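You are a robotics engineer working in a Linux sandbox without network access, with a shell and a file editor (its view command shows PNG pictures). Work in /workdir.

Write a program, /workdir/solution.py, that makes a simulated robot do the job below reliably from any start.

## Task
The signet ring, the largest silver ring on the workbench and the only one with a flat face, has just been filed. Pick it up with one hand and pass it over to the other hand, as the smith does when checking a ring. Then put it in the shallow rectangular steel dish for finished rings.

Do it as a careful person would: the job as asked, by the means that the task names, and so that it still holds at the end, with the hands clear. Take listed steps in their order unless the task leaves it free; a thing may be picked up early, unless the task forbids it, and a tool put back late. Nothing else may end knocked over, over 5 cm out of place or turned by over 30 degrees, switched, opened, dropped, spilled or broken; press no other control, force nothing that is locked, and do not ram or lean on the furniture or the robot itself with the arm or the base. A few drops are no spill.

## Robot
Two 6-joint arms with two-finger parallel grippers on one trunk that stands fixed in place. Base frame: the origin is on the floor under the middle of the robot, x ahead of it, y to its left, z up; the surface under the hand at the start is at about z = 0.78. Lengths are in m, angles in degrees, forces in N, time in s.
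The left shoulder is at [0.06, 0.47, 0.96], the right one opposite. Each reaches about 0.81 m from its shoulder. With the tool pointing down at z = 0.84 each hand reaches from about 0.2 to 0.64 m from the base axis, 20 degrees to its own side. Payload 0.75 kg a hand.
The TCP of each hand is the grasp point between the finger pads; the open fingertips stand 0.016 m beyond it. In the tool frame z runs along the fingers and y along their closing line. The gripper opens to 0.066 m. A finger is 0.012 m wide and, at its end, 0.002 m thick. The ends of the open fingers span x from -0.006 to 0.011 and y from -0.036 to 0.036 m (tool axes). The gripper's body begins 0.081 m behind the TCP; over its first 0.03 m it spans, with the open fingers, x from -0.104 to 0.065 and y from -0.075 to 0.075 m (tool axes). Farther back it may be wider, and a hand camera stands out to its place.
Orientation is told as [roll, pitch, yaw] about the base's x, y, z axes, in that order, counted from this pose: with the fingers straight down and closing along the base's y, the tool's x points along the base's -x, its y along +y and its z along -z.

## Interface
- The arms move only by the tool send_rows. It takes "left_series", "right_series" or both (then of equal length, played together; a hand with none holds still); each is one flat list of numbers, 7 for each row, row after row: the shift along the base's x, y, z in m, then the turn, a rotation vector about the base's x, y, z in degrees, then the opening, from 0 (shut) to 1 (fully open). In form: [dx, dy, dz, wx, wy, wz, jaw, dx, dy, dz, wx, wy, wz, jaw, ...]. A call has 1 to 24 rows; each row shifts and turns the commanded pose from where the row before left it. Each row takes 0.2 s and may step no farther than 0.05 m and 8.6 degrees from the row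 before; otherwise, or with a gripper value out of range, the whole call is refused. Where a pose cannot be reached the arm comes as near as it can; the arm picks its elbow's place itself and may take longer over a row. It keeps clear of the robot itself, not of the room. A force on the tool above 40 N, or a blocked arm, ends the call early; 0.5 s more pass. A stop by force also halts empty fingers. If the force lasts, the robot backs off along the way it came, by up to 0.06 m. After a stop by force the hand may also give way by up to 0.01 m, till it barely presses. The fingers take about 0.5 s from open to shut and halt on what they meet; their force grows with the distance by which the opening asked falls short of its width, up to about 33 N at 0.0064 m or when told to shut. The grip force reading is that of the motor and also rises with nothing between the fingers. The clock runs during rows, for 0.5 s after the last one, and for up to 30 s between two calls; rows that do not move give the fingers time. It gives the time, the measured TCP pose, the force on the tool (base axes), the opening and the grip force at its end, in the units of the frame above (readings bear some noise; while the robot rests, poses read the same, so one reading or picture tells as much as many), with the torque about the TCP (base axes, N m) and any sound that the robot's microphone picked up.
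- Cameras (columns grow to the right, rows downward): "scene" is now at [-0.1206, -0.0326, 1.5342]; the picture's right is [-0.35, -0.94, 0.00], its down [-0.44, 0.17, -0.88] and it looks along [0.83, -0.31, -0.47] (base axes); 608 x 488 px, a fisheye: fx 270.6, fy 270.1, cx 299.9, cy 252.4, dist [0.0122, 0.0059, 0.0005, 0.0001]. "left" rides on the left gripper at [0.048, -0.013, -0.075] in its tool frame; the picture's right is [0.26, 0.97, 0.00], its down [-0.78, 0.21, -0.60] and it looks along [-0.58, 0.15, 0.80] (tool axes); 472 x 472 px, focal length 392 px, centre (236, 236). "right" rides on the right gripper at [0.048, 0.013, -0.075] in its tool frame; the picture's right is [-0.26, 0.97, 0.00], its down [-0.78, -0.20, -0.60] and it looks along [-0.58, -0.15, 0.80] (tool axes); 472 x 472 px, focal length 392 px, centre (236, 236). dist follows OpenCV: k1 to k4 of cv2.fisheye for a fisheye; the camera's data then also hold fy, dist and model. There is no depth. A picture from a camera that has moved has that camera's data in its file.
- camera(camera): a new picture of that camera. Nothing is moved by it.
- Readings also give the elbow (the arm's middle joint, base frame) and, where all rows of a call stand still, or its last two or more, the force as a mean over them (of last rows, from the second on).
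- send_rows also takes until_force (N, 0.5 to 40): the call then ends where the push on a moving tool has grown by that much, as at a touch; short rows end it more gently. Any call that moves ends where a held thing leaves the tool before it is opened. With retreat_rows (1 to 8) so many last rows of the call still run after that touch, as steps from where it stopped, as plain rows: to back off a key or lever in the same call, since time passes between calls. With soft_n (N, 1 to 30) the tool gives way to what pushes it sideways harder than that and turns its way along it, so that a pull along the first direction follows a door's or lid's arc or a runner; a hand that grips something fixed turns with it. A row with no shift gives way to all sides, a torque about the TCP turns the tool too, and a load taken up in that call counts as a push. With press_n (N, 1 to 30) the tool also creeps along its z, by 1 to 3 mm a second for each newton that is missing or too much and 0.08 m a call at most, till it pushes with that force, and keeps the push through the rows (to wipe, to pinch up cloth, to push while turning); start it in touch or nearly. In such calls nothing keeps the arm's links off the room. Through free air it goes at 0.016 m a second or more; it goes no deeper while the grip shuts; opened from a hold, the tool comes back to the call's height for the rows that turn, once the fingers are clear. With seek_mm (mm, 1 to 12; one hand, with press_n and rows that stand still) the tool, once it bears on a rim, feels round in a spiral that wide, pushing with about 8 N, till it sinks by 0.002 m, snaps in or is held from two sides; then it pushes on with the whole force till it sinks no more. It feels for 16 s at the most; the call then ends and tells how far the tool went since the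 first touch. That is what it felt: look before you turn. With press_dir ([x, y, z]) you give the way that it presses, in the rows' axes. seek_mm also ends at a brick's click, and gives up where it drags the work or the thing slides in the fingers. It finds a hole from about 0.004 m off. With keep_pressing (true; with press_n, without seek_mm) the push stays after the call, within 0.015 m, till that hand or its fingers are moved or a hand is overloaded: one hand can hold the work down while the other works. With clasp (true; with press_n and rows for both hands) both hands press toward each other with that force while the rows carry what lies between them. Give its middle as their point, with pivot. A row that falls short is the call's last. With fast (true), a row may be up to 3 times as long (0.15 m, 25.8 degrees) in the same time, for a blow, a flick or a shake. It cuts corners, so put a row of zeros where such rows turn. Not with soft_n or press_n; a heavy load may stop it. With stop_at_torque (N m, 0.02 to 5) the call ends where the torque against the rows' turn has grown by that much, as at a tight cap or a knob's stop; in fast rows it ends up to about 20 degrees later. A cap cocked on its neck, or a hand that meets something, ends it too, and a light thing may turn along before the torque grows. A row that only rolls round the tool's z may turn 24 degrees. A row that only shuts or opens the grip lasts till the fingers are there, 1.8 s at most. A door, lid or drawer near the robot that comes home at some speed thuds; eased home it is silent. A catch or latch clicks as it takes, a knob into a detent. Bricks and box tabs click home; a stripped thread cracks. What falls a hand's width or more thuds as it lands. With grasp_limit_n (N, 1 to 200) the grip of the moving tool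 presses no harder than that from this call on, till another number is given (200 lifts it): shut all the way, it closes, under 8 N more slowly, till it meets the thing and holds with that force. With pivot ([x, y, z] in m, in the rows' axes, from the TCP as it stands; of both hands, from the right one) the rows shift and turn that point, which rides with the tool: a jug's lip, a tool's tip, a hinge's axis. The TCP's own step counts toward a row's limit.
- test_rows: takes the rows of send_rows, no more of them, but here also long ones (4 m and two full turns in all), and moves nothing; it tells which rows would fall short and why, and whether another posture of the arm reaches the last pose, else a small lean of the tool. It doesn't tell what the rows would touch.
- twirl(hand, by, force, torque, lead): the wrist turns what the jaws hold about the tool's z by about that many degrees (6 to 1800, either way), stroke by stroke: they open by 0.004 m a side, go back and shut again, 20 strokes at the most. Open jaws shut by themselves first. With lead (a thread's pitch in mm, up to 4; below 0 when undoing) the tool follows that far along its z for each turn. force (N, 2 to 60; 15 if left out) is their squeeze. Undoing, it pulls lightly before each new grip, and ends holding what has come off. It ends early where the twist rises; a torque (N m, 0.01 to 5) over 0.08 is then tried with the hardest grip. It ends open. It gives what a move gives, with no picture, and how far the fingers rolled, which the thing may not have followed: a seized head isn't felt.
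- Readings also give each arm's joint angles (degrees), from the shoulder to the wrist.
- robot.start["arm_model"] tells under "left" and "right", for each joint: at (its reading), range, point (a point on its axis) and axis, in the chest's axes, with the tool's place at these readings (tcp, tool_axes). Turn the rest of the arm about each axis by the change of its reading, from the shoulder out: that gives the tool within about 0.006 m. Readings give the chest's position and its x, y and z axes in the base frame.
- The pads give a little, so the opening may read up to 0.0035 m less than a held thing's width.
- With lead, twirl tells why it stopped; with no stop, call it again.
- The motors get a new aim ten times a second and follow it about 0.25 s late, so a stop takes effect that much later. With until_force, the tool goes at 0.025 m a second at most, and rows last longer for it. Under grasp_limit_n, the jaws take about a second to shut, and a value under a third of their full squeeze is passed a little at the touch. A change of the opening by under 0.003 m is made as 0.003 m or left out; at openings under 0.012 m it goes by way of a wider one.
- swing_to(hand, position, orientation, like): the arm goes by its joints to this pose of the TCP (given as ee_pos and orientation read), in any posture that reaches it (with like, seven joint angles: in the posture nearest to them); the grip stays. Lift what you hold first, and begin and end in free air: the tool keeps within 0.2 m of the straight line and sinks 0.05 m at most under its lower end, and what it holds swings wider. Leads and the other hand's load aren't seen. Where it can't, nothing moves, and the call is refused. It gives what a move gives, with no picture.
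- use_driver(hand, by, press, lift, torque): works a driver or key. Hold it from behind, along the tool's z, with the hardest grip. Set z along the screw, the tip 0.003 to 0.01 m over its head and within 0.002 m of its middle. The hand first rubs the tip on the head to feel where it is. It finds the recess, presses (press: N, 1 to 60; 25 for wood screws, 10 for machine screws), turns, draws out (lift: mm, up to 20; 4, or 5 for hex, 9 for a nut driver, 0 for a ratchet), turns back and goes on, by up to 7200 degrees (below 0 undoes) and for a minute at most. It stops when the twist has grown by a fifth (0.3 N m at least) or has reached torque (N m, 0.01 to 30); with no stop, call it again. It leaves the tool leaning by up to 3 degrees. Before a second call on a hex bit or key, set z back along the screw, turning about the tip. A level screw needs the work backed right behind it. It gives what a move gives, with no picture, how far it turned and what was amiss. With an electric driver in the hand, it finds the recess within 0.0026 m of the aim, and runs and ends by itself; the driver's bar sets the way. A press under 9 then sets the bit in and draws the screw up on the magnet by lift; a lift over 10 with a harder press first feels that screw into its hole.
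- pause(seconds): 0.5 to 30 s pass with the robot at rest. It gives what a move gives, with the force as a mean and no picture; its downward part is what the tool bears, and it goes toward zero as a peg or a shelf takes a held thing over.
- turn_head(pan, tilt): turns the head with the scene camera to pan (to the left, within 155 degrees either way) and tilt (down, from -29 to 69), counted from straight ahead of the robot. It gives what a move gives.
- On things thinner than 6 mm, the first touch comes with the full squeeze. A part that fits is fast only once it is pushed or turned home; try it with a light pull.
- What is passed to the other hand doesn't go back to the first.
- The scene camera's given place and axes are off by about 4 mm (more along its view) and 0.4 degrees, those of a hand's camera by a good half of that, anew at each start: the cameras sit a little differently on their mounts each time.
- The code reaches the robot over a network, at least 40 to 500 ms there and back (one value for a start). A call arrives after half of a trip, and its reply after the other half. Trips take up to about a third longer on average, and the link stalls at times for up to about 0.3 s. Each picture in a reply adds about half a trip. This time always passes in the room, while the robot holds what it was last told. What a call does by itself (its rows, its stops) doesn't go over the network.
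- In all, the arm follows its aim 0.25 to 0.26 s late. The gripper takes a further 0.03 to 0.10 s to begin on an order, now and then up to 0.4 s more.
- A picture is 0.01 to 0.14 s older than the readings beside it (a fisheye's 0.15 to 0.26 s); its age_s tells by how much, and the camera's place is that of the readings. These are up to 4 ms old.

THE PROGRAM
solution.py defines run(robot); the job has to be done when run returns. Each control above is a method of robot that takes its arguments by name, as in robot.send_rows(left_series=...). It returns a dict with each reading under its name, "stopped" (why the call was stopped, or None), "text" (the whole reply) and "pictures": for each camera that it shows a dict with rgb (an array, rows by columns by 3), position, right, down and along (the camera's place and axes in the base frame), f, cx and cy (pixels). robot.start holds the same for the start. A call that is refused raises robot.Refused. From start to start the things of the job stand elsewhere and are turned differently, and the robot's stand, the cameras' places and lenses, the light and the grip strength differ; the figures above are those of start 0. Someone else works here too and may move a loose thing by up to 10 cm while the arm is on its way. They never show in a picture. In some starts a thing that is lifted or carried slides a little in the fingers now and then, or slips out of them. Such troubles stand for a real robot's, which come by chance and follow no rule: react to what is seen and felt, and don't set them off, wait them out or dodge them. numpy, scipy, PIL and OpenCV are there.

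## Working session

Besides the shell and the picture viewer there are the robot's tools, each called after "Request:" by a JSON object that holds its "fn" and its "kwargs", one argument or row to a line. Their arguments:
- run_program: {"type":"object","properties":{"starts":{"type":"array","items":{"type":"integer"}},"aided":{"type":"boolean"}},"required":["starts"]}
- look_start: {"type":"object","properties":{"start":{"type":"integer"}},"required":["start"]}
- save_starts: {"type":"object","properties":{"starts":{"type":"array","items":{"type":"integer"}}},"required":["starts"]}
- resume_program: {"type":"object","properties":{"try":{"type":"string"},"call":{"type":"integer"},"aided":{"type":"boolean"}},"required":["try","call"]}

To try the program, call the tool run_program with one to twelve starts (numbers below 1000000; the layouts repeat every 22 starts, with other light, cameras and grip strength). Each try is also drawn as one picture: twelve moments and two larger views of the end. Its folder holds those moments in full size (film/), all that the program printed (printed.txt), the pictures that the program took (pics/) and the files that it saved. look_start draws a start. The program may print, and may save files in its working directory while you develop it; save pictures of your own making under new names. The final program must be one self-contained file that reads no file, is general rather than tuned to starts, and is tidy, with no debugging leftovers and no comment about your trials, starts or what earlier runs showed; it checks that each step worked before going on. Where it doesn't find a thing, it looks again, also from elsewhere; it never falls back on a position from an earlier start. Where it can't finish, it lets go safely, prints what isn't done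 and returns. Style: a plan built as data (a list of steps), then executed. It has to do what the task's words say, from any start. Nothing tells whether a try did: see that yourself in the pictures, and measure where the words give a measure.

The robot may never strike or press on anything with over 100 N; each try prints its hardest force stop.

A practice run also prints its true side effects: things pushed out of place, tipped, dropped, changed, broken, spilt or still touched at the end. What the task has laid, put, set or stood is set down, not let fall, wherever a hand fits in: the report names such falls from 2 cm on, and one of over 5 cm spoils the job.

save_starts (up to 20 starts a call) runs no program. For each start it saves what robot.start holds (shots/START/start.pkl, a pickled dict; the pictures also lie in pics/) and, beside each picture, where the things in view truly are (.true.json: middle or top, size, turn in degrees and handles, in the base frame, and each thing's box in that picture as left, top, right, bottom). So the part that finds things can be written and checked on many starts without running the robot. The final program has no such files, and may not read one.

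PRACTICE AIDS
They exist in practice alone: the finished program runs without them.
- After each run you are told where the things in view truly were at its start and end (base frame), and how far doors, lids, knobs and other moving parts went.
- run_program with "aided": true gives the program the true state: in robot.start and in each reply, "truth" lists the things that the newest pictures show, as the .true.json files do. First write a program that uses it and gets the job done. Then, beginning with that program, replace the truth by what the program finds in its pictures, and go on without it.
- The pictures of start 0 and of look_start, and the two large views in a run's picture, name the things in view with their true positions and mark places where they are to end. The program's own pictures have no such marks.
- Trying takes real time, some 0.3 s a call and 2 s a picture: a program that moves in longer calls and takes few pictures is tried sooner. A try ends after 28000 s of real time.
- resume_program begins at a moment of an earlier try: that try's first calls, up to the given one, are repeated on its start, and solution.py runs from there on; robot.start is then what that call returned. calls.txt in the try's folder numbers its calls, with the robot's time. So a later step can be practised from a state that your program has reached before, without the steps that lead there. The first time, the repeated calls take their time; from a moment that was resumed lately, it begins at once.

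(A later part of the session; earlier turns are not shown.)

View /workdir/viz/a.png

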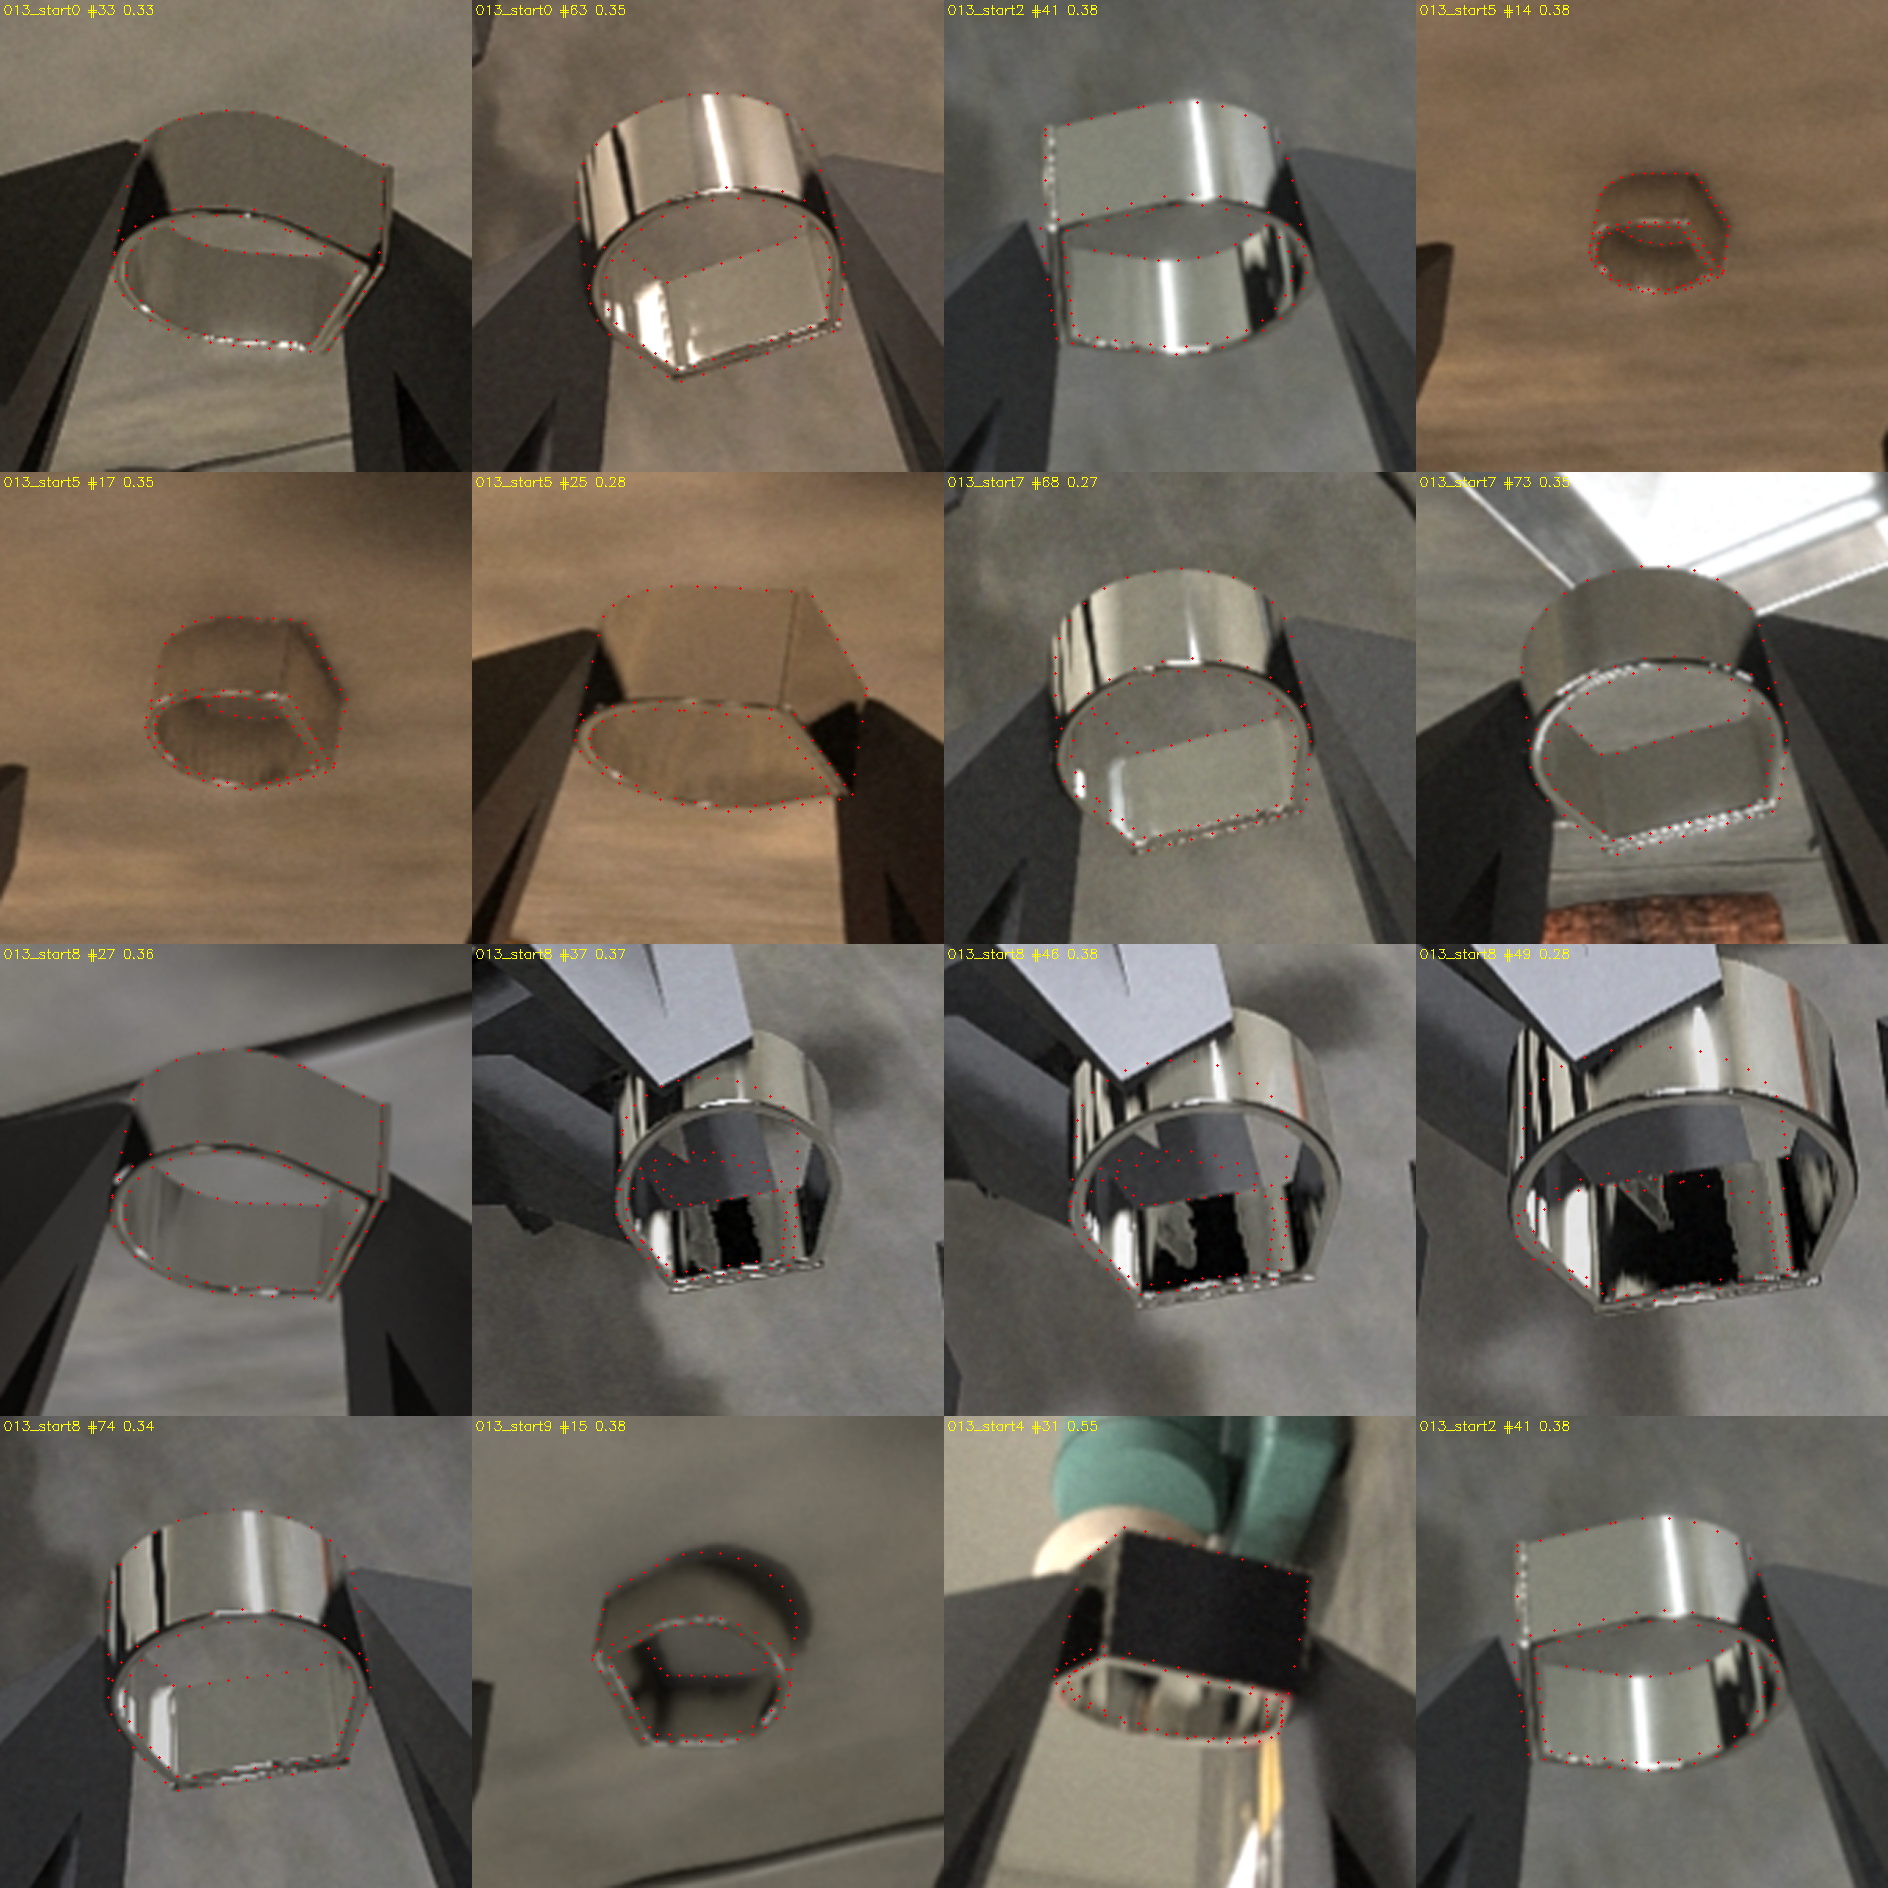

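```bash
cd /workdir && cat build.sh && wc -l dev/*.py && cat dev/arm.py dev/vis.py
```

```text
#!/bin/bash
# build.sh [final]
cd /workdir
cat dev/arm.py dev/vis.py dev/shapes.py dev/bench.py dev/job.py > dev/core.py
if [ "$1" = final ]; then cp dev/core.py solution.py; else cat dev/core.py dev/logger.py > solution.py; fi
python -c "import ast;ast.parse(open('solution.py').read())" && wc -l solution.py
   166 dev/arm.py
    15 dev/base.py
    48 dev/bench.py
    11 dev/brief.py
   792 dev/core.py
     8 dev/d1.py
    16 dev/d2.py
    31 dev/d3.py
    26 dev/d4.py
    10 dev/data.py
    17 dev/e1.py
    29 dev/e2.py
    19 dev/e3.py
    19 dev/e4.py
    42 dev/e5.py
    55 dev/e6.py
    16 dev/e7.py
    50 dev/f1.py
    23 dev/fr.py
    33 dev/fr2.py
   328 dev/job.py
    31 dev/k1.py
    30 dev/k2.py
    43 dev/lib.py
    46 dev/logger.py
    15 dev/montage.py
    58 dev/r1.py
    32 dev/r2.py
    43 dev/s1.py
     6 dev/s2.py
     9 dev/s3.py
    74 dev/shapes.py
    18 dev/showfit.py
    11 dev/t1.py
   176 dev/vis.py
  2346 total
from collections import namedtuple

import cv2
import numpy as np
from scipy.spatial.transform import Rotation

UP = np.array([0.0, 0.0, 1.0])
TOOL_DOWN = np.diag([-1.0, 1.0, -1.0])
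FULL_OPENING = 0.066
TIP = np.array([0.004, 0.0, 0.016])      # middle of the fingertips, in the tool frame
JOINTS = [0, 1, 3, 4, 5, 6]              # the third of the seven listed joints is fixed
FRICTION = np.array([0.12, 1.05, 0.38, 0.1, 0.2, 0.1])   # half of each joint's dead band, degrees
ROW_SHIFT, ROW_TURN, ROWS_A_CALL = 0.045, 8.0, 24
BENT_ELBOW = 56                          # straighter than this, friction reads as a force near the stop limit
LEAST_TILT = 25                          # degrees by which a hand leans outward at the bench


def turn(vector):
    """Rotation matrix of a rotation vector in degrees."""
    return Rotation.from_rotvec(vector, degrees=True).as_matrix()


def turn_between(start, end):
    """Rotation vector, in degrees, that takes one set of axes to another."""
    return Rotation.from_matrix(end @ start.T).as_rotvec(degrees=True)


def unit(vector):
    return np.asarray(vector, float) / np.linalg.norm(vector)


class Arm:
    """One arm. Poses are those of the point midway between the fingertips."""

    def __init__(self, robot, side):
        self.robot, self.side = robot, side
        model, chest = robot.start["arm_model"][side], np.array(robot.start["chest position"])
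        self.zero = np.array(model["at"])[JOINTS]
        self.points = np.array(model["point"])[JOINTS] + chest
        self.axes = np.array([unit(model["axis"][j]) for j in JOINTS])
        self.limits = np.array(model["range"])[JOINTS]
        self.tool_axes = Rotation.from_matrix(np.array(model["tool_axes"]).T).as_matrix()
        self.tool_point = np.array(model["tcp"]) + chest + self.tool_axes @ TIP
        self.shoulder = self.points[1]
        self.read(robot.start)
        self.jaw = min(1.0, self.width / FULL_OPENING)
        self.aim = self.joints.copy()
        self.band_middle = np.zeros(6)

    def forward(self, joints):
        """Tip position, tool axes and Jacobian at these joint angles."""
        rotation, shift, axes, points = np.eye(3), np.zeros(3), [], []
        steps = turn(self.axes * (joints - self.zero)[:, None])
        for axis, point, step in zip(self.axes, self.points, steps):
            axes.append(rotation @ axis)
            points.append(rotation @ point + shift)
            shift = shift + rotation @ (point - step @ point)
            rotation = rotation @ step
        tip = rotation @ self.tool_point + shift
        jacobian = np.vstack([np.cross(axes, tip - np.array(points)).T, np.transpose(axes)])
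        return tip, rotation @ self.tool_axes, jacobian

    def inverse(self, position, rotation, seed):
        """Joint angles near the seed that give this pose, or None."""
        joints = np.array(seed, float)
        for _ in range(60):
            tip, axes, jacobian = self.forward(joints)
            error = np.r_[position - tip, np.radians(turn_between(axes, rotation))]
            if np.abs(error).max() < 2e-5:
                return joints
            step = np.linalg.solve(jacobian.T @ jacobian + 1e-6 * np.eye(6), jacobian.T @ error)
            joints += np.degrees(step) / max(1.0, np.abs(step).max() / 0.25)
        return None

    def read(self, reply):
        name = self.side + "_"
        self.rotation = Rotation.from_euler("xyz", reply[name + "orientation"], degrees=True).as_matrix() @ TOOL_DOWN
        self.position = np.array(reply[name + "ee_pos"]) + self.rotation @ TIP
        self.width, self.squeeze = reply[name + "width"], reply[name + "grasp_force"]
        coarse = np.array(reply[name + "joint angles"])[JOINTS]
        tip, _, jacobian = self.forward(coarse)
        self.joints = coarse + np.degrees(np.linalg.pinv(jacobian[:3], 0.05) @ (self.position - tip))

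    def route(self, position, rotation, stride):
        """Joint angles along the straight way to a pose, or None where it leaves the arm's reach."""
        start, axes, _ = self.forward(self.joints)
        twist = turn_between(axes, rotation)
        count = int(max(np.linalg.norm(position - start) / stride, np.linalg.norm(twist) / 6.0)) + 1
        path = [self.joints]
        for part in np.arange(1, count + 1) / count:
            joints = self.inverse(start + part * (position - start), turn(part * twist) @ axes, path[-1])
            if joints is None or np.any(joints < self.limits[:, 0] + 2) or np.any(joints > self.limits[:, 1] - 2):
                return None
            path.append(joints)
        return path

    def play(self, aims, **options):
        """Send the rows that lead the commanded pose through these joint angles. True if all of them ran."""
        rows = []
        for aim in aims:
            (p0, r0, _), (p1, r1, _) = self.forward(self.aim), self.forward(aim)
            shift, twist = (p1 - r1 @ TIP) - (p0 - r0 @ TIP), turn_between(r0, r1)
            count = int(max(np.linalg.norm(shift) / ROW_SHIFT, np.linalg.norm(twist) / ROW_TURN)) + 1
            rows += [[*(shift / count), *(twist / count), self.jaw]] * count
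            self.aim = aim
        for first in range(0, len(rows), ROWS_A_CALL):
            series = [float(x) for row in rows[first:first + ROWS_A_CALL] for x in row]
            reply = self.robot.send_rows(**{self.side + "_series": series}, **options)
            self.read(reply)
            if reply["stopped"] or "out of reach" in reply["text"]:
                self.aim = self.joints + self.band_middle
                return False
        return True

    def move(self, position, rotation, stride=0.03):
        """Go straight to a pose, leading each joint by its friction. True if the whole way was run."""
        path = self.route(np.asarray(position, float), rotation, stride)
        if path is None:
            return False
        lead, anchor, heading, aims = self.aim - self.joints, path[0], np.zeros(6), []
        for before, joints in zip(path, path[1:]):
            going = np.abs(joints - anchor) > 0.04
            heading = np.where(going, np.sign(joints - anchor), heading)
            anchor = np.where(going, joints, anchor)
            wanted = np.where(heading != 0, self.band_middle + heading * FRICTION, lead)
            if np.abs(wanted - lead).max() > 0.5:
                aims.append(before + wanted)
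            lead = wanted
            aims.append(joints + lead)
        if not self.play(aims + aims[-1:]):
            return False
        lead = self.aim - self.joints
        moved = np.where(np.abs(self.joints - path[0]) > 0.1, heading, 0)
        kept = np.clip(self.band_middle, lead - FRICTION, lead + FRICTION)
        self.band_middle = np.where(moved != 0, lead - moved * FRICTION, kept)
        return True

    def settle(self, position, rotation, within=0.0015, stride=0.03, tries=4):
        """Move to a pose and correct until the readings agree with it."""
        for _ in range(tries):
            if not self.move(position, rotation, stride):
                return False
            if np.linalg.norm(self.position - position) < within:
                break
        return True

    def grip(self, opening, **options):
        self.jaw = opening / FULL_OPENING
        self.play([self.aim] * 3, **options)

    def leaning(self, point, tilt):
        """Tool axes that lean by so many degrees from straight down, away from the shoulder toward a point."""
        offset = point - self.shoulder
        return turn(UP * np.degrees(np.arctan2(offset[1], offset[0]))) @ turn([0, -tilt, 0]) @ TOOL_DOWN

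    def lean_for(self, point):
        """The steepest tool axes with which the arm reaches a point at ease, or None if it cannot."""
        found = None
        for tilt in range(LEAST_TILT, 51, 5):
            axes = self.leaning(point, tilt)
            joints = self.inverse(point, axes, self.joints)
            if joints is not None and joints[1] < self.limits[1, 1] - 4 and joints[2] > 22:
                found = axes
                if joints[2] > BENT_ELBOW:
                    break
        return found


# ---------------------------------------------------------------- pictures

class View:
    """A picture with its camera's geometry and a map of its edges."""

    def __init__(self, picture, offset=np.zeros(3)):
        self.rgb = picture["rgb"]
        self.axes = np.array([picture["right"], picture["down"], picture["along"]], float)
        self.position = np.array(picture["position"], float) + offset
        self.focal = np.array([picture["f"], picture.get("fy", picture["f"])])
        self.middle = np.array([picture["cx"], picture["cy"]]) - 0.5
        self.fisheye = picture["dist"] if picture.get("model") == "fisheye" else None
        self.size = np.array(self.rgb.shape[1::-1])
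        self.hidden = np.zeros(self.rgb.shape[:2], np.uint8)
        self.directions, self.blurred = edge_map(self.rgb), {}

    def stretch(self, angle):
        return 1 + sum(k * angle ** (2 * n + 2) for n, k in enumerate(self.fisheye))

    def project(self, points):
        local = (points - self.position) @ self.axes.T
        across, depth = local[..., :2], local[..., 2:]
        if self.fisheye is None:
            return self.middle + self.focal * across / np.maximum(depth, 1e-3)
        radius = np.maximum(np.linalg.norm(across, axis=-1, keepdims=True), 1e-9)
        angle = np.arctan2(radius, depth)
        return self.middle + self.focal * across * angle * self.stretch(angle) / radius

    def ray(self, pixel):
        across = (pixel - self.middle) / self.focal
        if self.fisheye is not None:
            bent = angle = max(np.linalg.norm(across), 1e-9)
            for _ in range(5):
                angle = bent / self.stretch(angle)
            across = across * np.tan(angle) / bent
        return unit(np.r_[across, 1.0] @ self.axes)

    def frames(self, pixels, margin=1):
        return np.all((pixels >= margin) & (pixels <= self.size - 1 - margin), axis=-1)

    def hide(self, corners):
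        """Leave out what lies behind a convex body."""
        outline = cv2.convexHull(np.clip(self.project(corners), -9999, 9999).astype(np.int32))
        cv2.fillConvexPoly(self.hidden, outline, 1)
        cv2.polylines(self.hidden, [outline], True, 1, 7)

    def edges(self, blur):
        """The edge map widened by a blur, less broad textures such as wood grain."""
        if blur not in self.blurred:
            visible = self.directions * (self.hidden == 0)[:, :, None]
            fine, broad = (cv2.GaussianBlur(visible, (0, 0), sigma) for sigma in (blur, blur + 5))
            self.blurred[blur] = (fine - broad) * max(1.0, blur / 1.5) ** 0.5
        return self.blurred[blur]

    def trace(self, edges):
        """Pixels of points on edges, and their doubled angles less the mean, so that mere stripes match nothing."""
        pixels = self.project(edges[:, :3])
        du, dv = (self.project(edges[:, :3] + 1e-4 * edges[:, 3:]) - pixels).T
        directions = np.column_stack([dv * dv - du * du, -2 * du * dv]) / (du * du + dv * dv + 1e-12)[:, None]
        return pixels, directions - directions.mean(0)

    def agreement(self, edges, blur):
        """How well the picture shows these edges: 0 by chance, toward 1 for a clear match."""
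        pixels, directions = self.trace(edges)
        seen = self.frames(pixels)
        column, row = np.rint(pixels[seen]).astype(int).T
        found = np.sum(sample(self.edges(blur), pixels[seen]) * directions[seen])
        return found / np.sqrt(len(pixels) * max(np.sum(self.hidden[row, column] == 0), len(pixels) / 3))

    def best_shift(self, edges, blur, radius):
        """The shift of these edges in the picture, by up to so many pixels, that fits best, after its score."""
        pixels, directions = self.trace(edges)
        near = self.frames(pixels, -radius)
        if not near.any():
            return 0.0, np.zeros(2)
        corner = np.floor(pixels[near].min(0)).astype(int)
        column, row = (np.rint(pixels[near]).astype(int) - corner).T
        template = np.zeros((row.max() + 1, column.max() + 1, 2), np.float32)
        np.add.at(template, (row, column), directions[near] / len(pixels))
        size = tuple(int(n + 2 * radius) for n in template.shape[1::-1])
        cut = np.float32([[1, 0, radius - corner[0]], [0, 1, radius - corner[1]]])
        window = cv2.warpAffine(self.edges(blur), cut, size, flags=cv2.INTER_NEAREST)
        _, score, _, place = cv2.minMaxLoc(cv2.matchTemplate(window, template, cv2.TM_CCORR))
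        return score, np.array(place) - radius


def edge_map(rgb):
    """Edge direction at each pixel as a doubled angle, so that polarity does not count.

    Strong edges saturate, and those of thin bright lines, such as polished rims, count twice.
    """
    image = cv2.GaussianBlur(np.log(rgb.astype(np.float32) + 25), (0, 0), 0.8)
    lines = cv2.morphologyEx(image, cv2.MORPH_TOPHAT, cv2.getStructuringElement(cv2.MORPH_ELLIPSE, (9, 9)))
    total, grain = 0, None
    for layer in (image, lines):
        gu, gv = cv2.Sobel(layer, -1, 1, 0), cv2.Sobel(layer, -1, 0, 1)
        uu, vv, uv = (gu * gu).sum(2), (gv * gv).sum(2), (gu * gv).sum(2)
        grain = grain or 4 * np.median(uu + vv) + 1e-6
        weight = np.log1p((uu + vv) / grain) ** 0.7 / (uu + vv + 1e-9) / 2.5
        total = total + np.dstack([(uu - vv) * weight, 2 * uv * weight])
    return total.astype(np.float32)


def sample(image, pixels):
    corner = np.floor(pixels).astype(int)
    (u, v), (du, dv) = corner.T, (pixels - corner).T[:, :, None]
    return ((1 - dv) * ((1 - du) * image[v, u] + du * image[v, u + 1])
            + dv * ((1 - du) * image[v + 1, u] + du * image[v + 1, u + 1]))


def climb(score, start, steps):
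    """Pattern search for the nearest maximum of a score."""
    best, value = start, score(start)
    for scale in (1, 0.5, 0.25):
        for _ in range(12):
            before = value
            for step in scale * np.diag(steps)[steps > 0]:
                for trial in (best + step, best - step):
                    trial_value = score(trial)
                    if trial_value > value:
                        best, value = trial, trial_value
                        break
            if value == before:
                break
    return best, value


Sighting = namedtuple("Sighting", "score centre axes")
NOTHING = Sighting(0.0, np.zeros(3), np.eye(3))


def drawn(shape, view, centre, axes):
    """The edges that a shape at this pose shows to a camera, as rows of point and tangent."""
    edges = shape((view.position - centre) @ axes)
    return np.hstack([centre + edges[:, :3] @ axes.T, edges[:, 3:] @ axes.T])


def refine(view, shape, centre, axes, turns):
    """Fit a shape's pose closely; turns are the first steps about its own axes, in degrees."""
    distance = np.linalg.norm(centre - view.position)
    along = (centre - view.position) / distance
    across = unit(np.cross(along, view.axes[0]))
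    frame = np.array([across, np.cross(along, across), along])
    pixel = distance / view.focal[0]
    steps = np.r_[1.5 * pixel, 1.5 * pixel, 0.02 * distance, turns]

    def pose(change):
        return centre + change[:3] @ frame, axes @ turn(change[3:])

    change = np.zeros(6)
    for blur, scale in ((1.5, 1.0), (0.7, 0.4)):
        change, score = climb(lambda x: view.agreement(drawn(shape, view, *pose(x)), blur), change, scale * steps)
    return Sighting(score, *pose(change))


def locate(view, shape, guesses, attitudes, slack, depths, turns=(2, 2, 5), blur=1.8):
    """The best fit of a shape within slack of a guess, in about one of the attitudes.

    Depths are the factors by which its distance may differ from that of the guess.
    """
    hits = []
    for guess in guesses:
        pixel, distance = view.project(guess), np.linalg.norm(guess - view.position)
        radius = int(slack * view.focal[0] / max(distance, 0.06)) + 2
        if not view.frames(pixel, -radius):
            continue
        for depth in depths:
            for axes in attitudes:
                edges = drawn(shape, view, view.position + depth * (guess - view.position), axes)
                score, shift = view.best_shift(edges, blur, radius)
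                hits.append(Sighting(score, view.position + view.ray(pixel + shift) * depth * distance, axes))
    hits.sort(key=lambda hit: -hit.score)
    fits = [refine(view, shape, hit.centre, hit.axes, turns) for hit in hits[:5]]
    return max(fits + [NOTHING], key=lambda fit: fit.score)
```

```bash
cd /workdir && cat dev/shapes.py dev/bench.py dev/job.py
```

```text
# ---------------------------------------------------------------- shapes, as rows of point and tangent

def line(start, end, count):
    start, end = np.array(start, float), np.array(end, float)
    parts = (np.arange(count)[:, None] + 0.5) / count
    return np.hstack([start + parts * (end - start), np.tile(unit(end - start), (count, 1))])


def arc(middle, radius, first, last, count):
    angles = np.linspace(first, last, count)
    cos, sin, zero = np.cos(angles), np.sin(angles), np.zeros(count)
    return np.column_stack([middle[0] + radius * cos, middle[1] + radius * sin, zero, -sin, cos, zero])


def raised(edges, height):
    return edges + [0, 0, height, 0, 0, 0]


def signet_outline(radius, face, half_width):
    """A circle that runs out into a flat face across its x axis."""
    upper, lower = [face, half_width, 0], [face, -half_width, 0]
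    start = np.arctan2(half_width, face) + np.arccos(radius / np.hypot(face, half_width))
    band = arc([0, 0], radius, start, 2 * np.pi - start, 36)
    return np.vstack([band, line(band[-1, :3], lower, 9), line(lower, upper, 15), line(upper, band[0, :3], 9)])


def rounded_rectangle(length, width, radius):
    x, y = length / 2 - radius, width / 2 - radius
    corners = [arc(middle, radius, n * np.pi / 2, (n + 1) * np.pi / 2, 7)
               for n, middle in enumerate([(x, y), (-x, y), (-x, -y), (x, -y)])]
    sides = [line(corners[n - 1][-1, :3], corners[n][0, :3], 22 if n % 2 else 14) for n in range(4)]
    return np.vstack(corners + sides)


RING_RADIUS, RING_BORE, RING_WIDTH = 0.0112, 0.0099, 0.011
RING_OUTSIDE = signet_outline(RING_RADIUS, 0.0122, 0.0083)
RING_INSIDE = signet_outline(RING_BORE, 0.0104, 0.0073)
DISH_SIZE, DISH_HEIGHT, DISH_DEPTH = np.array([0.11, 0.08]), 0.018, 0.014
DISH_RIM = np.vstack([rounded_rectangle(*DISH_SIZE, 0.016), rounded_rectangle(*(DISH_SIZE - 0.004), 0.014)])


def ring_shape(eye):
    """The signet ring, its bore along z and its face toward x, as seen from the eye."""
    near = np.copysign(RING_WIDTH / 2, eye[2])
    facing = np.sum((eye - RING_OUTSIDE[:, :3]) * np.cross(RING_OUTSIDE[:, 3:], UP), axis=1) > 0
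    sight = RING_INSIDE[:, :2] + (eye[:2] - RING_INSIDE[:, :2]) * 2 * near / (eye[2] + near)
    through = ~facing & (np.hypot(*sight.T) < RING_BORE)
    flanks = [line(point - near * UP, point + near * UP, 8) for point in RING_OUTSIDE[facing != np.roll(facing, 1), :3]]
    return np.vstack([raised(RING_INSIDE, near), raised(RING_OUTSIDE, near),
                      raised(RING_OUTSIDE[facing], -near), raised(RING_INSIDE[through], -near), *flanks])


def dish_shape(eye):
    """The rim of the dish, about its middle."""
    return DISH_RIM


def finger_corners(opening, side, back):
    """Corners of a finger's section so far behind its tip: two on the pad, then two on the outside."""
    half, pad = 0.00495 + 0.3475 * back, opening / 2 + 0.092 * back
    outer = opening / 2 + 0.0015 + 0.43 * back
    return np.array([[-half, side * pad, -back], [half, side * pad, -back],
                     [0.00495 + 0.2 * back, side * outer, -back], [-half, side * outer, -back]])


def finger_shape(opening):
    """The edges of a hand's fingers that its own camera sees, about the point between their tips."""
    edges = []
    for side in (-1, 1):
        tip, root = finger_corners(opening, side, 0.0), finger_corners(opening, side, 0.04)
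        edges += [line(tip[0], tip[1], 10), line(tip[0], root[0], 20), line(tip[2], root[2], 20)]
    return np.vstack(edges)


# ---------------------------------------------------------------- the bench from above

class BenchMap:
    """The scene picture redrawn as a plan of the bench, to tell where the hands' cameras should look."""

    CELL = 0.0025

    def __init__(self, view, height):
        xs, ys = np.arange(0.25, 0.88, self.CELL), np.arange(-0.45, 0.45, self.CELL)
        self.points = np.dstack([*np.meshgrid(xs, ys, indexing="ij"), np.full((len(xs), len(ys)), height)])
        pixels = view.project(self.points).astype(np.float32)
        self.image = cv2.remap(np.log(view.rgb.astype(np.float32) + 10), pixels, None, cv2.INTER_CUBIC)

    def peaks(self, score, apart):
        """Cells of the score's peaks in front of the robot, best first."""
        x, y = self.points[..., 0], self.points[..., 1]
        highest = score == cv2.dilate(score, np.ones((2 * int(apart / self.CELL) + 1,) * 2))
        cells = np.argwhere(highest & (x > 0.32) & (x < 0.8) & (np.abs(y) < 0.37))
        return sorted(map(tuple, cells), key=lambda cell: -score[cell])

    def ring_spots(self):
        """Ring-sized dark spots on plain ground."""
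        smooth = cv2.GaussianBlur(self.image.mean(2), (0, 0), 0.007 / self.CELL)
        aa, bb, ab = (cv2.Sobel(smooth, -1, *order) for order in ((2, 0), (0, 2), (1, 1)))
        hollow = (aa + bb) / 2 - np.hypot((aa - bb) / 2, ab)
        around = np.abs(np.hypot(*np.mgrid[-14:15, -14:15]) - 11) <= 2
        fine = cv2.GaussianBlur(self.image, (0, 0), 1.5)
        mean, square = (cv2.filter2D(layer, -1, around / around.sum()) for layer in (fine, fine ** 2))
        clutter = np.sqrt(np.maximum(square - mean ** 2, 0).mean(2))
        return [self.points[cell] for cell in self.peaks(hollow / (clutter + 0.02), 0.015)]

    def dish_spots(self):
        """Dish-sized rectangles with colourless glints along all four sides."""
        white = self.image.min(2) - 0.5 * np.ptp(self.image - np.median(self.image, axis=(0, 1)), axis=2)
        glints = np.tanh(cv2.morphologyEx(white, cv2.MORPH_TOPHAT, np.ones((7, 7))) / 0.4)
        offsets, half = np.dstack(np.mgrid[-36:37, -36:37]) * self.CELL, DISH_SIZE / 2
        scores = []
        for yaw in range(0, 180, 10):
            local = offsets @ turn(UP * yaw)[:2, :2]
            beyond = (np.abs(local) - half).max(2)
            rim = (beyond > -0.008) & (beyond < 0.002)
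            masks = [rim & (sign * local[..., n] > half[n] - 0.008) for n in (0, 1) for sign in (-1, 1)]
            masks.append((beyond > 0.008) & (beyond < 0.02))
            *sides, surround = (cv2.filter2D(glints, -1, mask / mask.sum()) for mask in masks)
            scores.append(np.min(sides, axis=0) + np.mean(sides, axis=0) - 2 * surround)
        return [self.points[cell] for cell in self.peaks(np.max(scores, axis=0), 0.05)]


# ---------------------------------------------------------------- the hands

BENCH = 0.78
OPENING = 0.044                          # with which a hand goes for the ring
RING_SCORE, DISH_SCORE, FINGER_SCORE = 0.3, 0.25, 0.45


class Hand(Arm):
    """An arm with its gripper and camera."""

    def __init__(self, robot, side):
        super().__init__(robot, side)
        camera = View(robot.start["pictures"][side])
        self.lens, self.lens_axes = (camera.position - self.position) @ self.rotation, camera.axes @ self.rotation
        self.lens_error = np.zeros(3)
        self.outward = np.sign(self.shoulder[1])
        self.ring = None                 # the ring's pose in the tool frame while it is held

    def picture(self):
        view = View(self.robot.camera(camera=self.side)["pictures"][self.side])
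        self.rotation = Rotation.from_matrix(view.axes.T @ self.lens_axes).as_matrix()
        self.position = view.position - self.rotation @ self.lens
        view.position += self.rotation @ self.lens_error
        return view

    def look(self):
        """A picture without the hand's own fingers."""
        view = self.picture()
        for side in (-1, 1):
            corners = np.vstack([finger_corners(self.width, side, back) for back in (0.0, 0.07)])
            view.hide(self.position + corners @ self.rotation.T)
        return view

    def calibrate(self):
        """Find how the camera sits on its mount from where it sees the fingertips."""
        view, edges = self.picture(), finger_shape(self.width)
        tips = locate(view, lambda eye: edges, [self.position], [self.rotation], 0.01, spread(1, 0.025, 2), (0, 0, 0))
        if tips.score > FINGER_SCORE:
            self.lens_error += (self.position - tips.centre) @ self.rotation
        return tips.score > FINGER_SCORE

    def holds(self):
        if self.ring is not None and self.jaw == 0 and self.squeeze < 5:
            self.grip(0.0)               # a stop may have halted the fingers
        if self.jaw > 0 or not 0.007 < self.width < 0.031:
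            self.ring = None
        return self.ring is not None

    def shut_on(self, ring):
        self.grip(0.0)
        self.note(ring)
        self.ring.centre[1] = 0.0
        return self.holds()

    def note(self, ring):
        self.ring = Sighting(ring.score, (ring.centre - self.position) @ self.rotation, self.rotation.T @ ring.axes)

    def held(self):
        """The held ring's pose in the base frame."""
        return Sighting(self.ring.score, self.position + self.rotation @ self.ring.centre, self.rotation @ self.ring.axes)

    def check_hold(self):
        """See how the ring now sits between the fingers; False if it is gone."""
        if not self.holds():
            return False
        view = self.look()
        ring = follow_ring(view, self.held(), 0.008)
        if ring:
            self.note(ring)
        return True

    def back_off(self, distance, rise=0.0):
        return self.move(self.position - distance * self.rotation[:, 2] + rise * UP, self.rotation)

    def park(self):
        """Go aside, out of the scene camera's view of the bench."""
        if self.position[2] < BENCH + 0.07:
            self.back_off(0.06, 0.03)
        place = np.array([0.40, 0.40 * self.outward, BENCH + 0.15])
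        if not self.holds():
            self.jaw = OPENING / FULL_OPENING
        return np.linalg.norm(self.position - place) < 0.03 or self.move(place, self.leaning(place, LEAST_TILT), 0.04)

    def close_in(self, axes, thing, goal, follow, way):
        """Steer by the camera toward the goal that a thing sets; gives the thing as last seen, or None.

        The way lists offsets from the goal in the tool frame, each with the error that is allowed there.
        """
        for offset, allowed in way:
            stride = max(0.006, np.linalg.norm(offset) / 4)
            for _ in range(4):
                if not self.settle(goal(thing) + axes @ offset, axes, allowed / 2, stride, tries=3):
                    return None
                thing = follow(self.look(), thing)
                if thing is None:
                    return None
                error = np.linalg.norm(goal(thing) + axes @ offset - self.position)
                if error < allowed:
                    break
            if error > 2 * allowed:
                return None
        return thing


# ---------------------------------------------------------------- finding things with a hand camera

def spread(middle, step, count):
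    return middle + step * np.arange(-count, count + 1)


def turned(axes, yaws):
    return [axes @ turn(UP * yaw) for yaw in yaws]


def follow_ring(view, ring, slack=0.012):
    """The ring close to where it was, or None."""
    fit = locate(view, ring_shape, [ring.centre], turned(ring.axes, spread(0, 8, 3)), slack, spread(1, 0.03, 2))
    return fit if fit.score > RING_SCORE else None


def follow_dish(view, dish):
    fit = locate(view, dish_shape, [dish.centre], turned(dish.axes, (-3, 0, 3)), 0.015, spread(1, 0.025, 3), (1, 1, 1.5), 2.5)
    return fit if fit.score > DISH_SCORE else None


def on_bench(thing, height):
    """Whether a sighting fits something that lies level at this height over the bench."""
    return thing is not None and abs(thing.centre[2] - BENCH - height) < 0.025 and abs(thing.axes[2, 2]) > 0.97


def seek_ring(view, spot):
    """The ring on the bench round a spot, or None."""
    guesses = [spot + [x, y, 0] for x in spread(0, 0.04, 1) for y in spread(0, 0.04, 1)]
    ring = locate(view, ring_shape, guesses, turned(np.eye(3), range(0, 360, 20)), 0.024, spread(1, 0.08, 1))
    ring = follow_ring(view, ring, 0.004) if ring.score > 0 else None
    return ring if on_bench(ring, RING_WIDTH / 2) else None


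def seek_dish(view, spot):
    dish = locate(view, dish_shape, [spot], turned(np.eye(3), range(0, 180, 6)), 0.04, spread(1, 0.05, 2), (1, 1, 1.5), 3.0)
    dish = follow_dish(view, dish) if dish.score > 0 else None
    return dish if on_bench(dish, DISH_HEIGHT) else None


def seek_held_ring(view, ring):
    """The ring in the other hand, whose readings may be some centimetres off."""
    guesses = [ring.centre + [x, y, 0] @ view.axes for x in spread(0, 0.03, 1) for y in spread(0, 0.03, 1)]
    ring = locate(view, ring_shape, guesses, turned(ring.axes, spread(0, 12, 2)), 0.018, spread(1, 0.05, 3), (4, 4, 5))
    return follow_ring(view, ring, 0.004) if ring.score > 0 else None


# ---------------------------------------------------------------- the job

RING_LOOKOUT, DISH_LOOKOUT = np.array([0.025, 0, -0.11]), np.array([0.02, 0, -0.13])
PICK_WAY = [([0.005, 0, -0.055], 0.006), ([0, 0, -0.022], 0.004), ([0, 0, 0], 0.003)]
TAKE_WAY = [([0.005, 0, -0.05], 0.006), ([0, 0, -0.025], 0.003), ([0, 0, 0], 0.0025)]
PLACE_WAY = [([0, 0, -0.07], 0.01), ([-0.008, 0, -0.03], 0.006)]
MEETING = np.array([0.47, 0.0, BENCH + 0.14])


class Job:
    """The steps of the job; each tells whether it worked."""

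    def __init__(self, robot):
        self.robot = robot
        self.hands = [Hand(robot, "left"), Hand(robot, "right")]
        self.giver, self.taker = self.hands
        self.dish = None

    def get_ready(self):
        self.robot.turn_head(pan=0, tilt=45)
        return all([hand.park() and hand.calibrate() for hand in self.hands])

    def survey(self, height):
        for hand in self.hands:
            hand.park()
        return BenchMap(View(self.robot.camera(camera="scene")["pictures"]["scene"]), BENCH + height)

    def hover(self, hand, spot, lookout):
        """Hold a hand's camera over a spot; False if that is out of reach."""
        axes = hand.lean_for(spot)
        return axes is not None and hand.settle(spot + axes @ lookout, axes, 0.008, 0.04, tries=2)

    def nearer(self, spot):
        return min(self.hands, key=lambda hand: np.linalg.norm(spot - hand.shoulder))

    def find_dish(self):
        for spot in self.survey(DISH_HEIGHT).dish_spots()[:4]:
            hand = self.nearer(spot)
            if self.hover(hand, spot, DISH_LOOKOUT):
                self.dish = seek_dish(hand.look(), spot)
                if self.dish:
                    self.taker, self.giver = hand, self.hands[1 - self.hands.index(hand)]
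                    return True
                hand.park()
        return False

    def find_ring(self, hand):
        for spot in self.survey(RING_WIDTH / 2).ring_spots()[:5]:
            if self.hover(hand, spot, RING_LOOKOUT):
                ring = seek_ring(hand.look(), spot)
                if ring:
                    return ring
        return None

    def fetch(self, hand):
        """Have the ring in this hand, picking it up from the bench unless it is there already."""
        if hand.holds():
            return True
        ring = self.find_ring(hand)
        axes = hand.lean_for(ring.centre) if ring else None
        if axes is None:
            return False
        beyond = 0.004 * axes[:, 2] * [1, 1, 0] - 0.001 * UP
        ring = hand.close_in(axes, ring, lambda seen: seen.centre + beyond, follow_ring, PICK_WAY)
        if ring is None:
            return False
        if not hand.shut_on(ring):
            hand.grip(OPENING)
            return False
        hand.back_off(0.02, 0.03)
        return hand.check_hold()

    def hold_out(self):
        """Turn the ring's underside toward the other hand, the fingers above and below it."""
        giver = self.giver
        bore = giver.ring.axes[:, 2]
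        bend = np.clip(np.degrees(np.arctan(bore[0] / bore[2])), 15, 50)
        along = turn(UP * giver.outward * bend / 2) @ [0, -giver.outward, 0]
        closing = -giver.outward * UP
        axes = np.column_stack([np.cross(closing, along), closing, along])
        return giver.settle(MEETING, axes, 0.005, tries=2) and giver.check_hold()

    def take(self):
        """Close the other hand on the ring, its fingers crosswise between those of the first."""
        giver, taker = self.giver, self.taker
        if not giver.holds():
            return False
        ring = giver.held()
        bore = unit(ring.axes[:, 2] * [1, 1, 0]) * np.sign(ring.axes[1, 2]) * giver.outward
        closing = np.cross(bore, UP)
        axes = turn(-closing * LEAST_TILT) @ np.column_stack([UP, closing, bore])
        taker.jaw = OPENING / FULL_OPENING
        if not taker.settle(ring.centre + axes @ [0.015, 0, -0.095], axes, 0.006, tries=2):
            return False
        ring = seek_held_ring(taker.look(), ring)
        ring = ring and taker.close_in(axes, ring, lambda seen: seen.centre + 0.003 * axes[:, 2], follow_ring, TAKE_WAY)
        if ring and taker.shut_on(ring) and taker.width > 0.019:
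            return True
        taker.grip(OPENING)
        taker.back_off(0.09)
        return False

    def let_go(self):
        self.giver.grip(OPENING)
        self.giver.back_off(0.08)
        self.taker.grip(0.0)
        return self.taker.check_hold() and self.giver.park()

    def set_in_dish(self):
        taker = self.taker
        if not self.hover(taker, self.dish.centre, DISH_LOOKOUT) or not taker.check_hold():
            return False
        dish = seek_dish(taker.look(), self.dish.centre)
        if dish is None:
            return False
        axes = taker.lean_for(dish.centre - DISH_HEIGHT * UP)

        def goal(seen):
            centre, tilt = axes @ taker.ring.centre, axes @ taker.ring.axes
            lowest = centre[2] + (RING_OUTSIDE[:, :3] @ tilt[2]).min() - abs(tilt[2, 2]) * RING_WIDTH / 2
            return seen.centre - centre * [1, 1, 0] - (DISH_DEPTH + lowest) * UP

        dish = taker.close_in(axes, dish, goal, follow_dish, PLACE_WAY)
        if dish is None or not taker.check_hold():
            return False
        self.dish = dish
        if not taker.settle(goal(dish), axes, 0.002, 0.006, tries=2) or not taker.holds():
            return False
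        taker.grip(taker.width + 0.012)
        return taker.back_off(0.0, 0.04)

    def see_in_dish(self):
        taker = self.taker
        taker.jaw = OPENING / FULL_OPENING
        self.hover(taker, self.dish.centre, RING_LOOKOUT)
        view = taker.look()
        dish = follow_dish(view, self.dish)
        ring = dish and seek_ring(view, dish.centre - 0.011 * UP)
        return bool(ring) and np.all(np.abs((ring.centre - dish.centre) @ dish.axes)[:2] < DISH_SIZE / 2 - 0.01)

    def withdraw(self):
        return all([hand.park() for hand in self.hands])


Step = namedtuple("Step", "name action back_to")
PLAN = [
    Step("get ready", Job.get_ready, "get ready"),
    Step("find the dish", Job.find_dish, "find the dish"),
    Step("pick up the ring", lambda job: job.fetch(job.giver), "pick up the ring"),
    Step("hold the ring out", Job.hold_out, "pick up the ring"),
    Step("take it with the other hand", Job.take, "pick up the ring"),
    Step("let go with the first hand", Job.let_go, "pick up the ring"),
    Step("have it in the second hand", lambda job: job.fetch(job.taker), "have it in the second hand"),
    Step("set it in the dish", Job.set_in_dish, "have it in the second hand"),
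    Step("see it lie in the dish", Job.see_in_dish, "have it in the second hand"),
    Step("withdraw", Job.withdraw, "withdraw"),
]
FAILURES_ALLOWED = 3


def run(robot):
    job, names = Job(robot), [step.name for step in PLAN]
    index, failures = 0, 0
    while index < len(PLAN):
        step = PLAN[index]
        if step.action(job):
            index += 1
            continue
        failures += 1
        if failures > FAILURES_ALLOWED:
            print("Not done:", ", ".join(names[index:]))
            return
        print(f"Could not {step.name}; going back to '{step.back_to}'.")
        index = names.index(step.back_to)
    print("The ring has been passed over and lies in the dish.")
```

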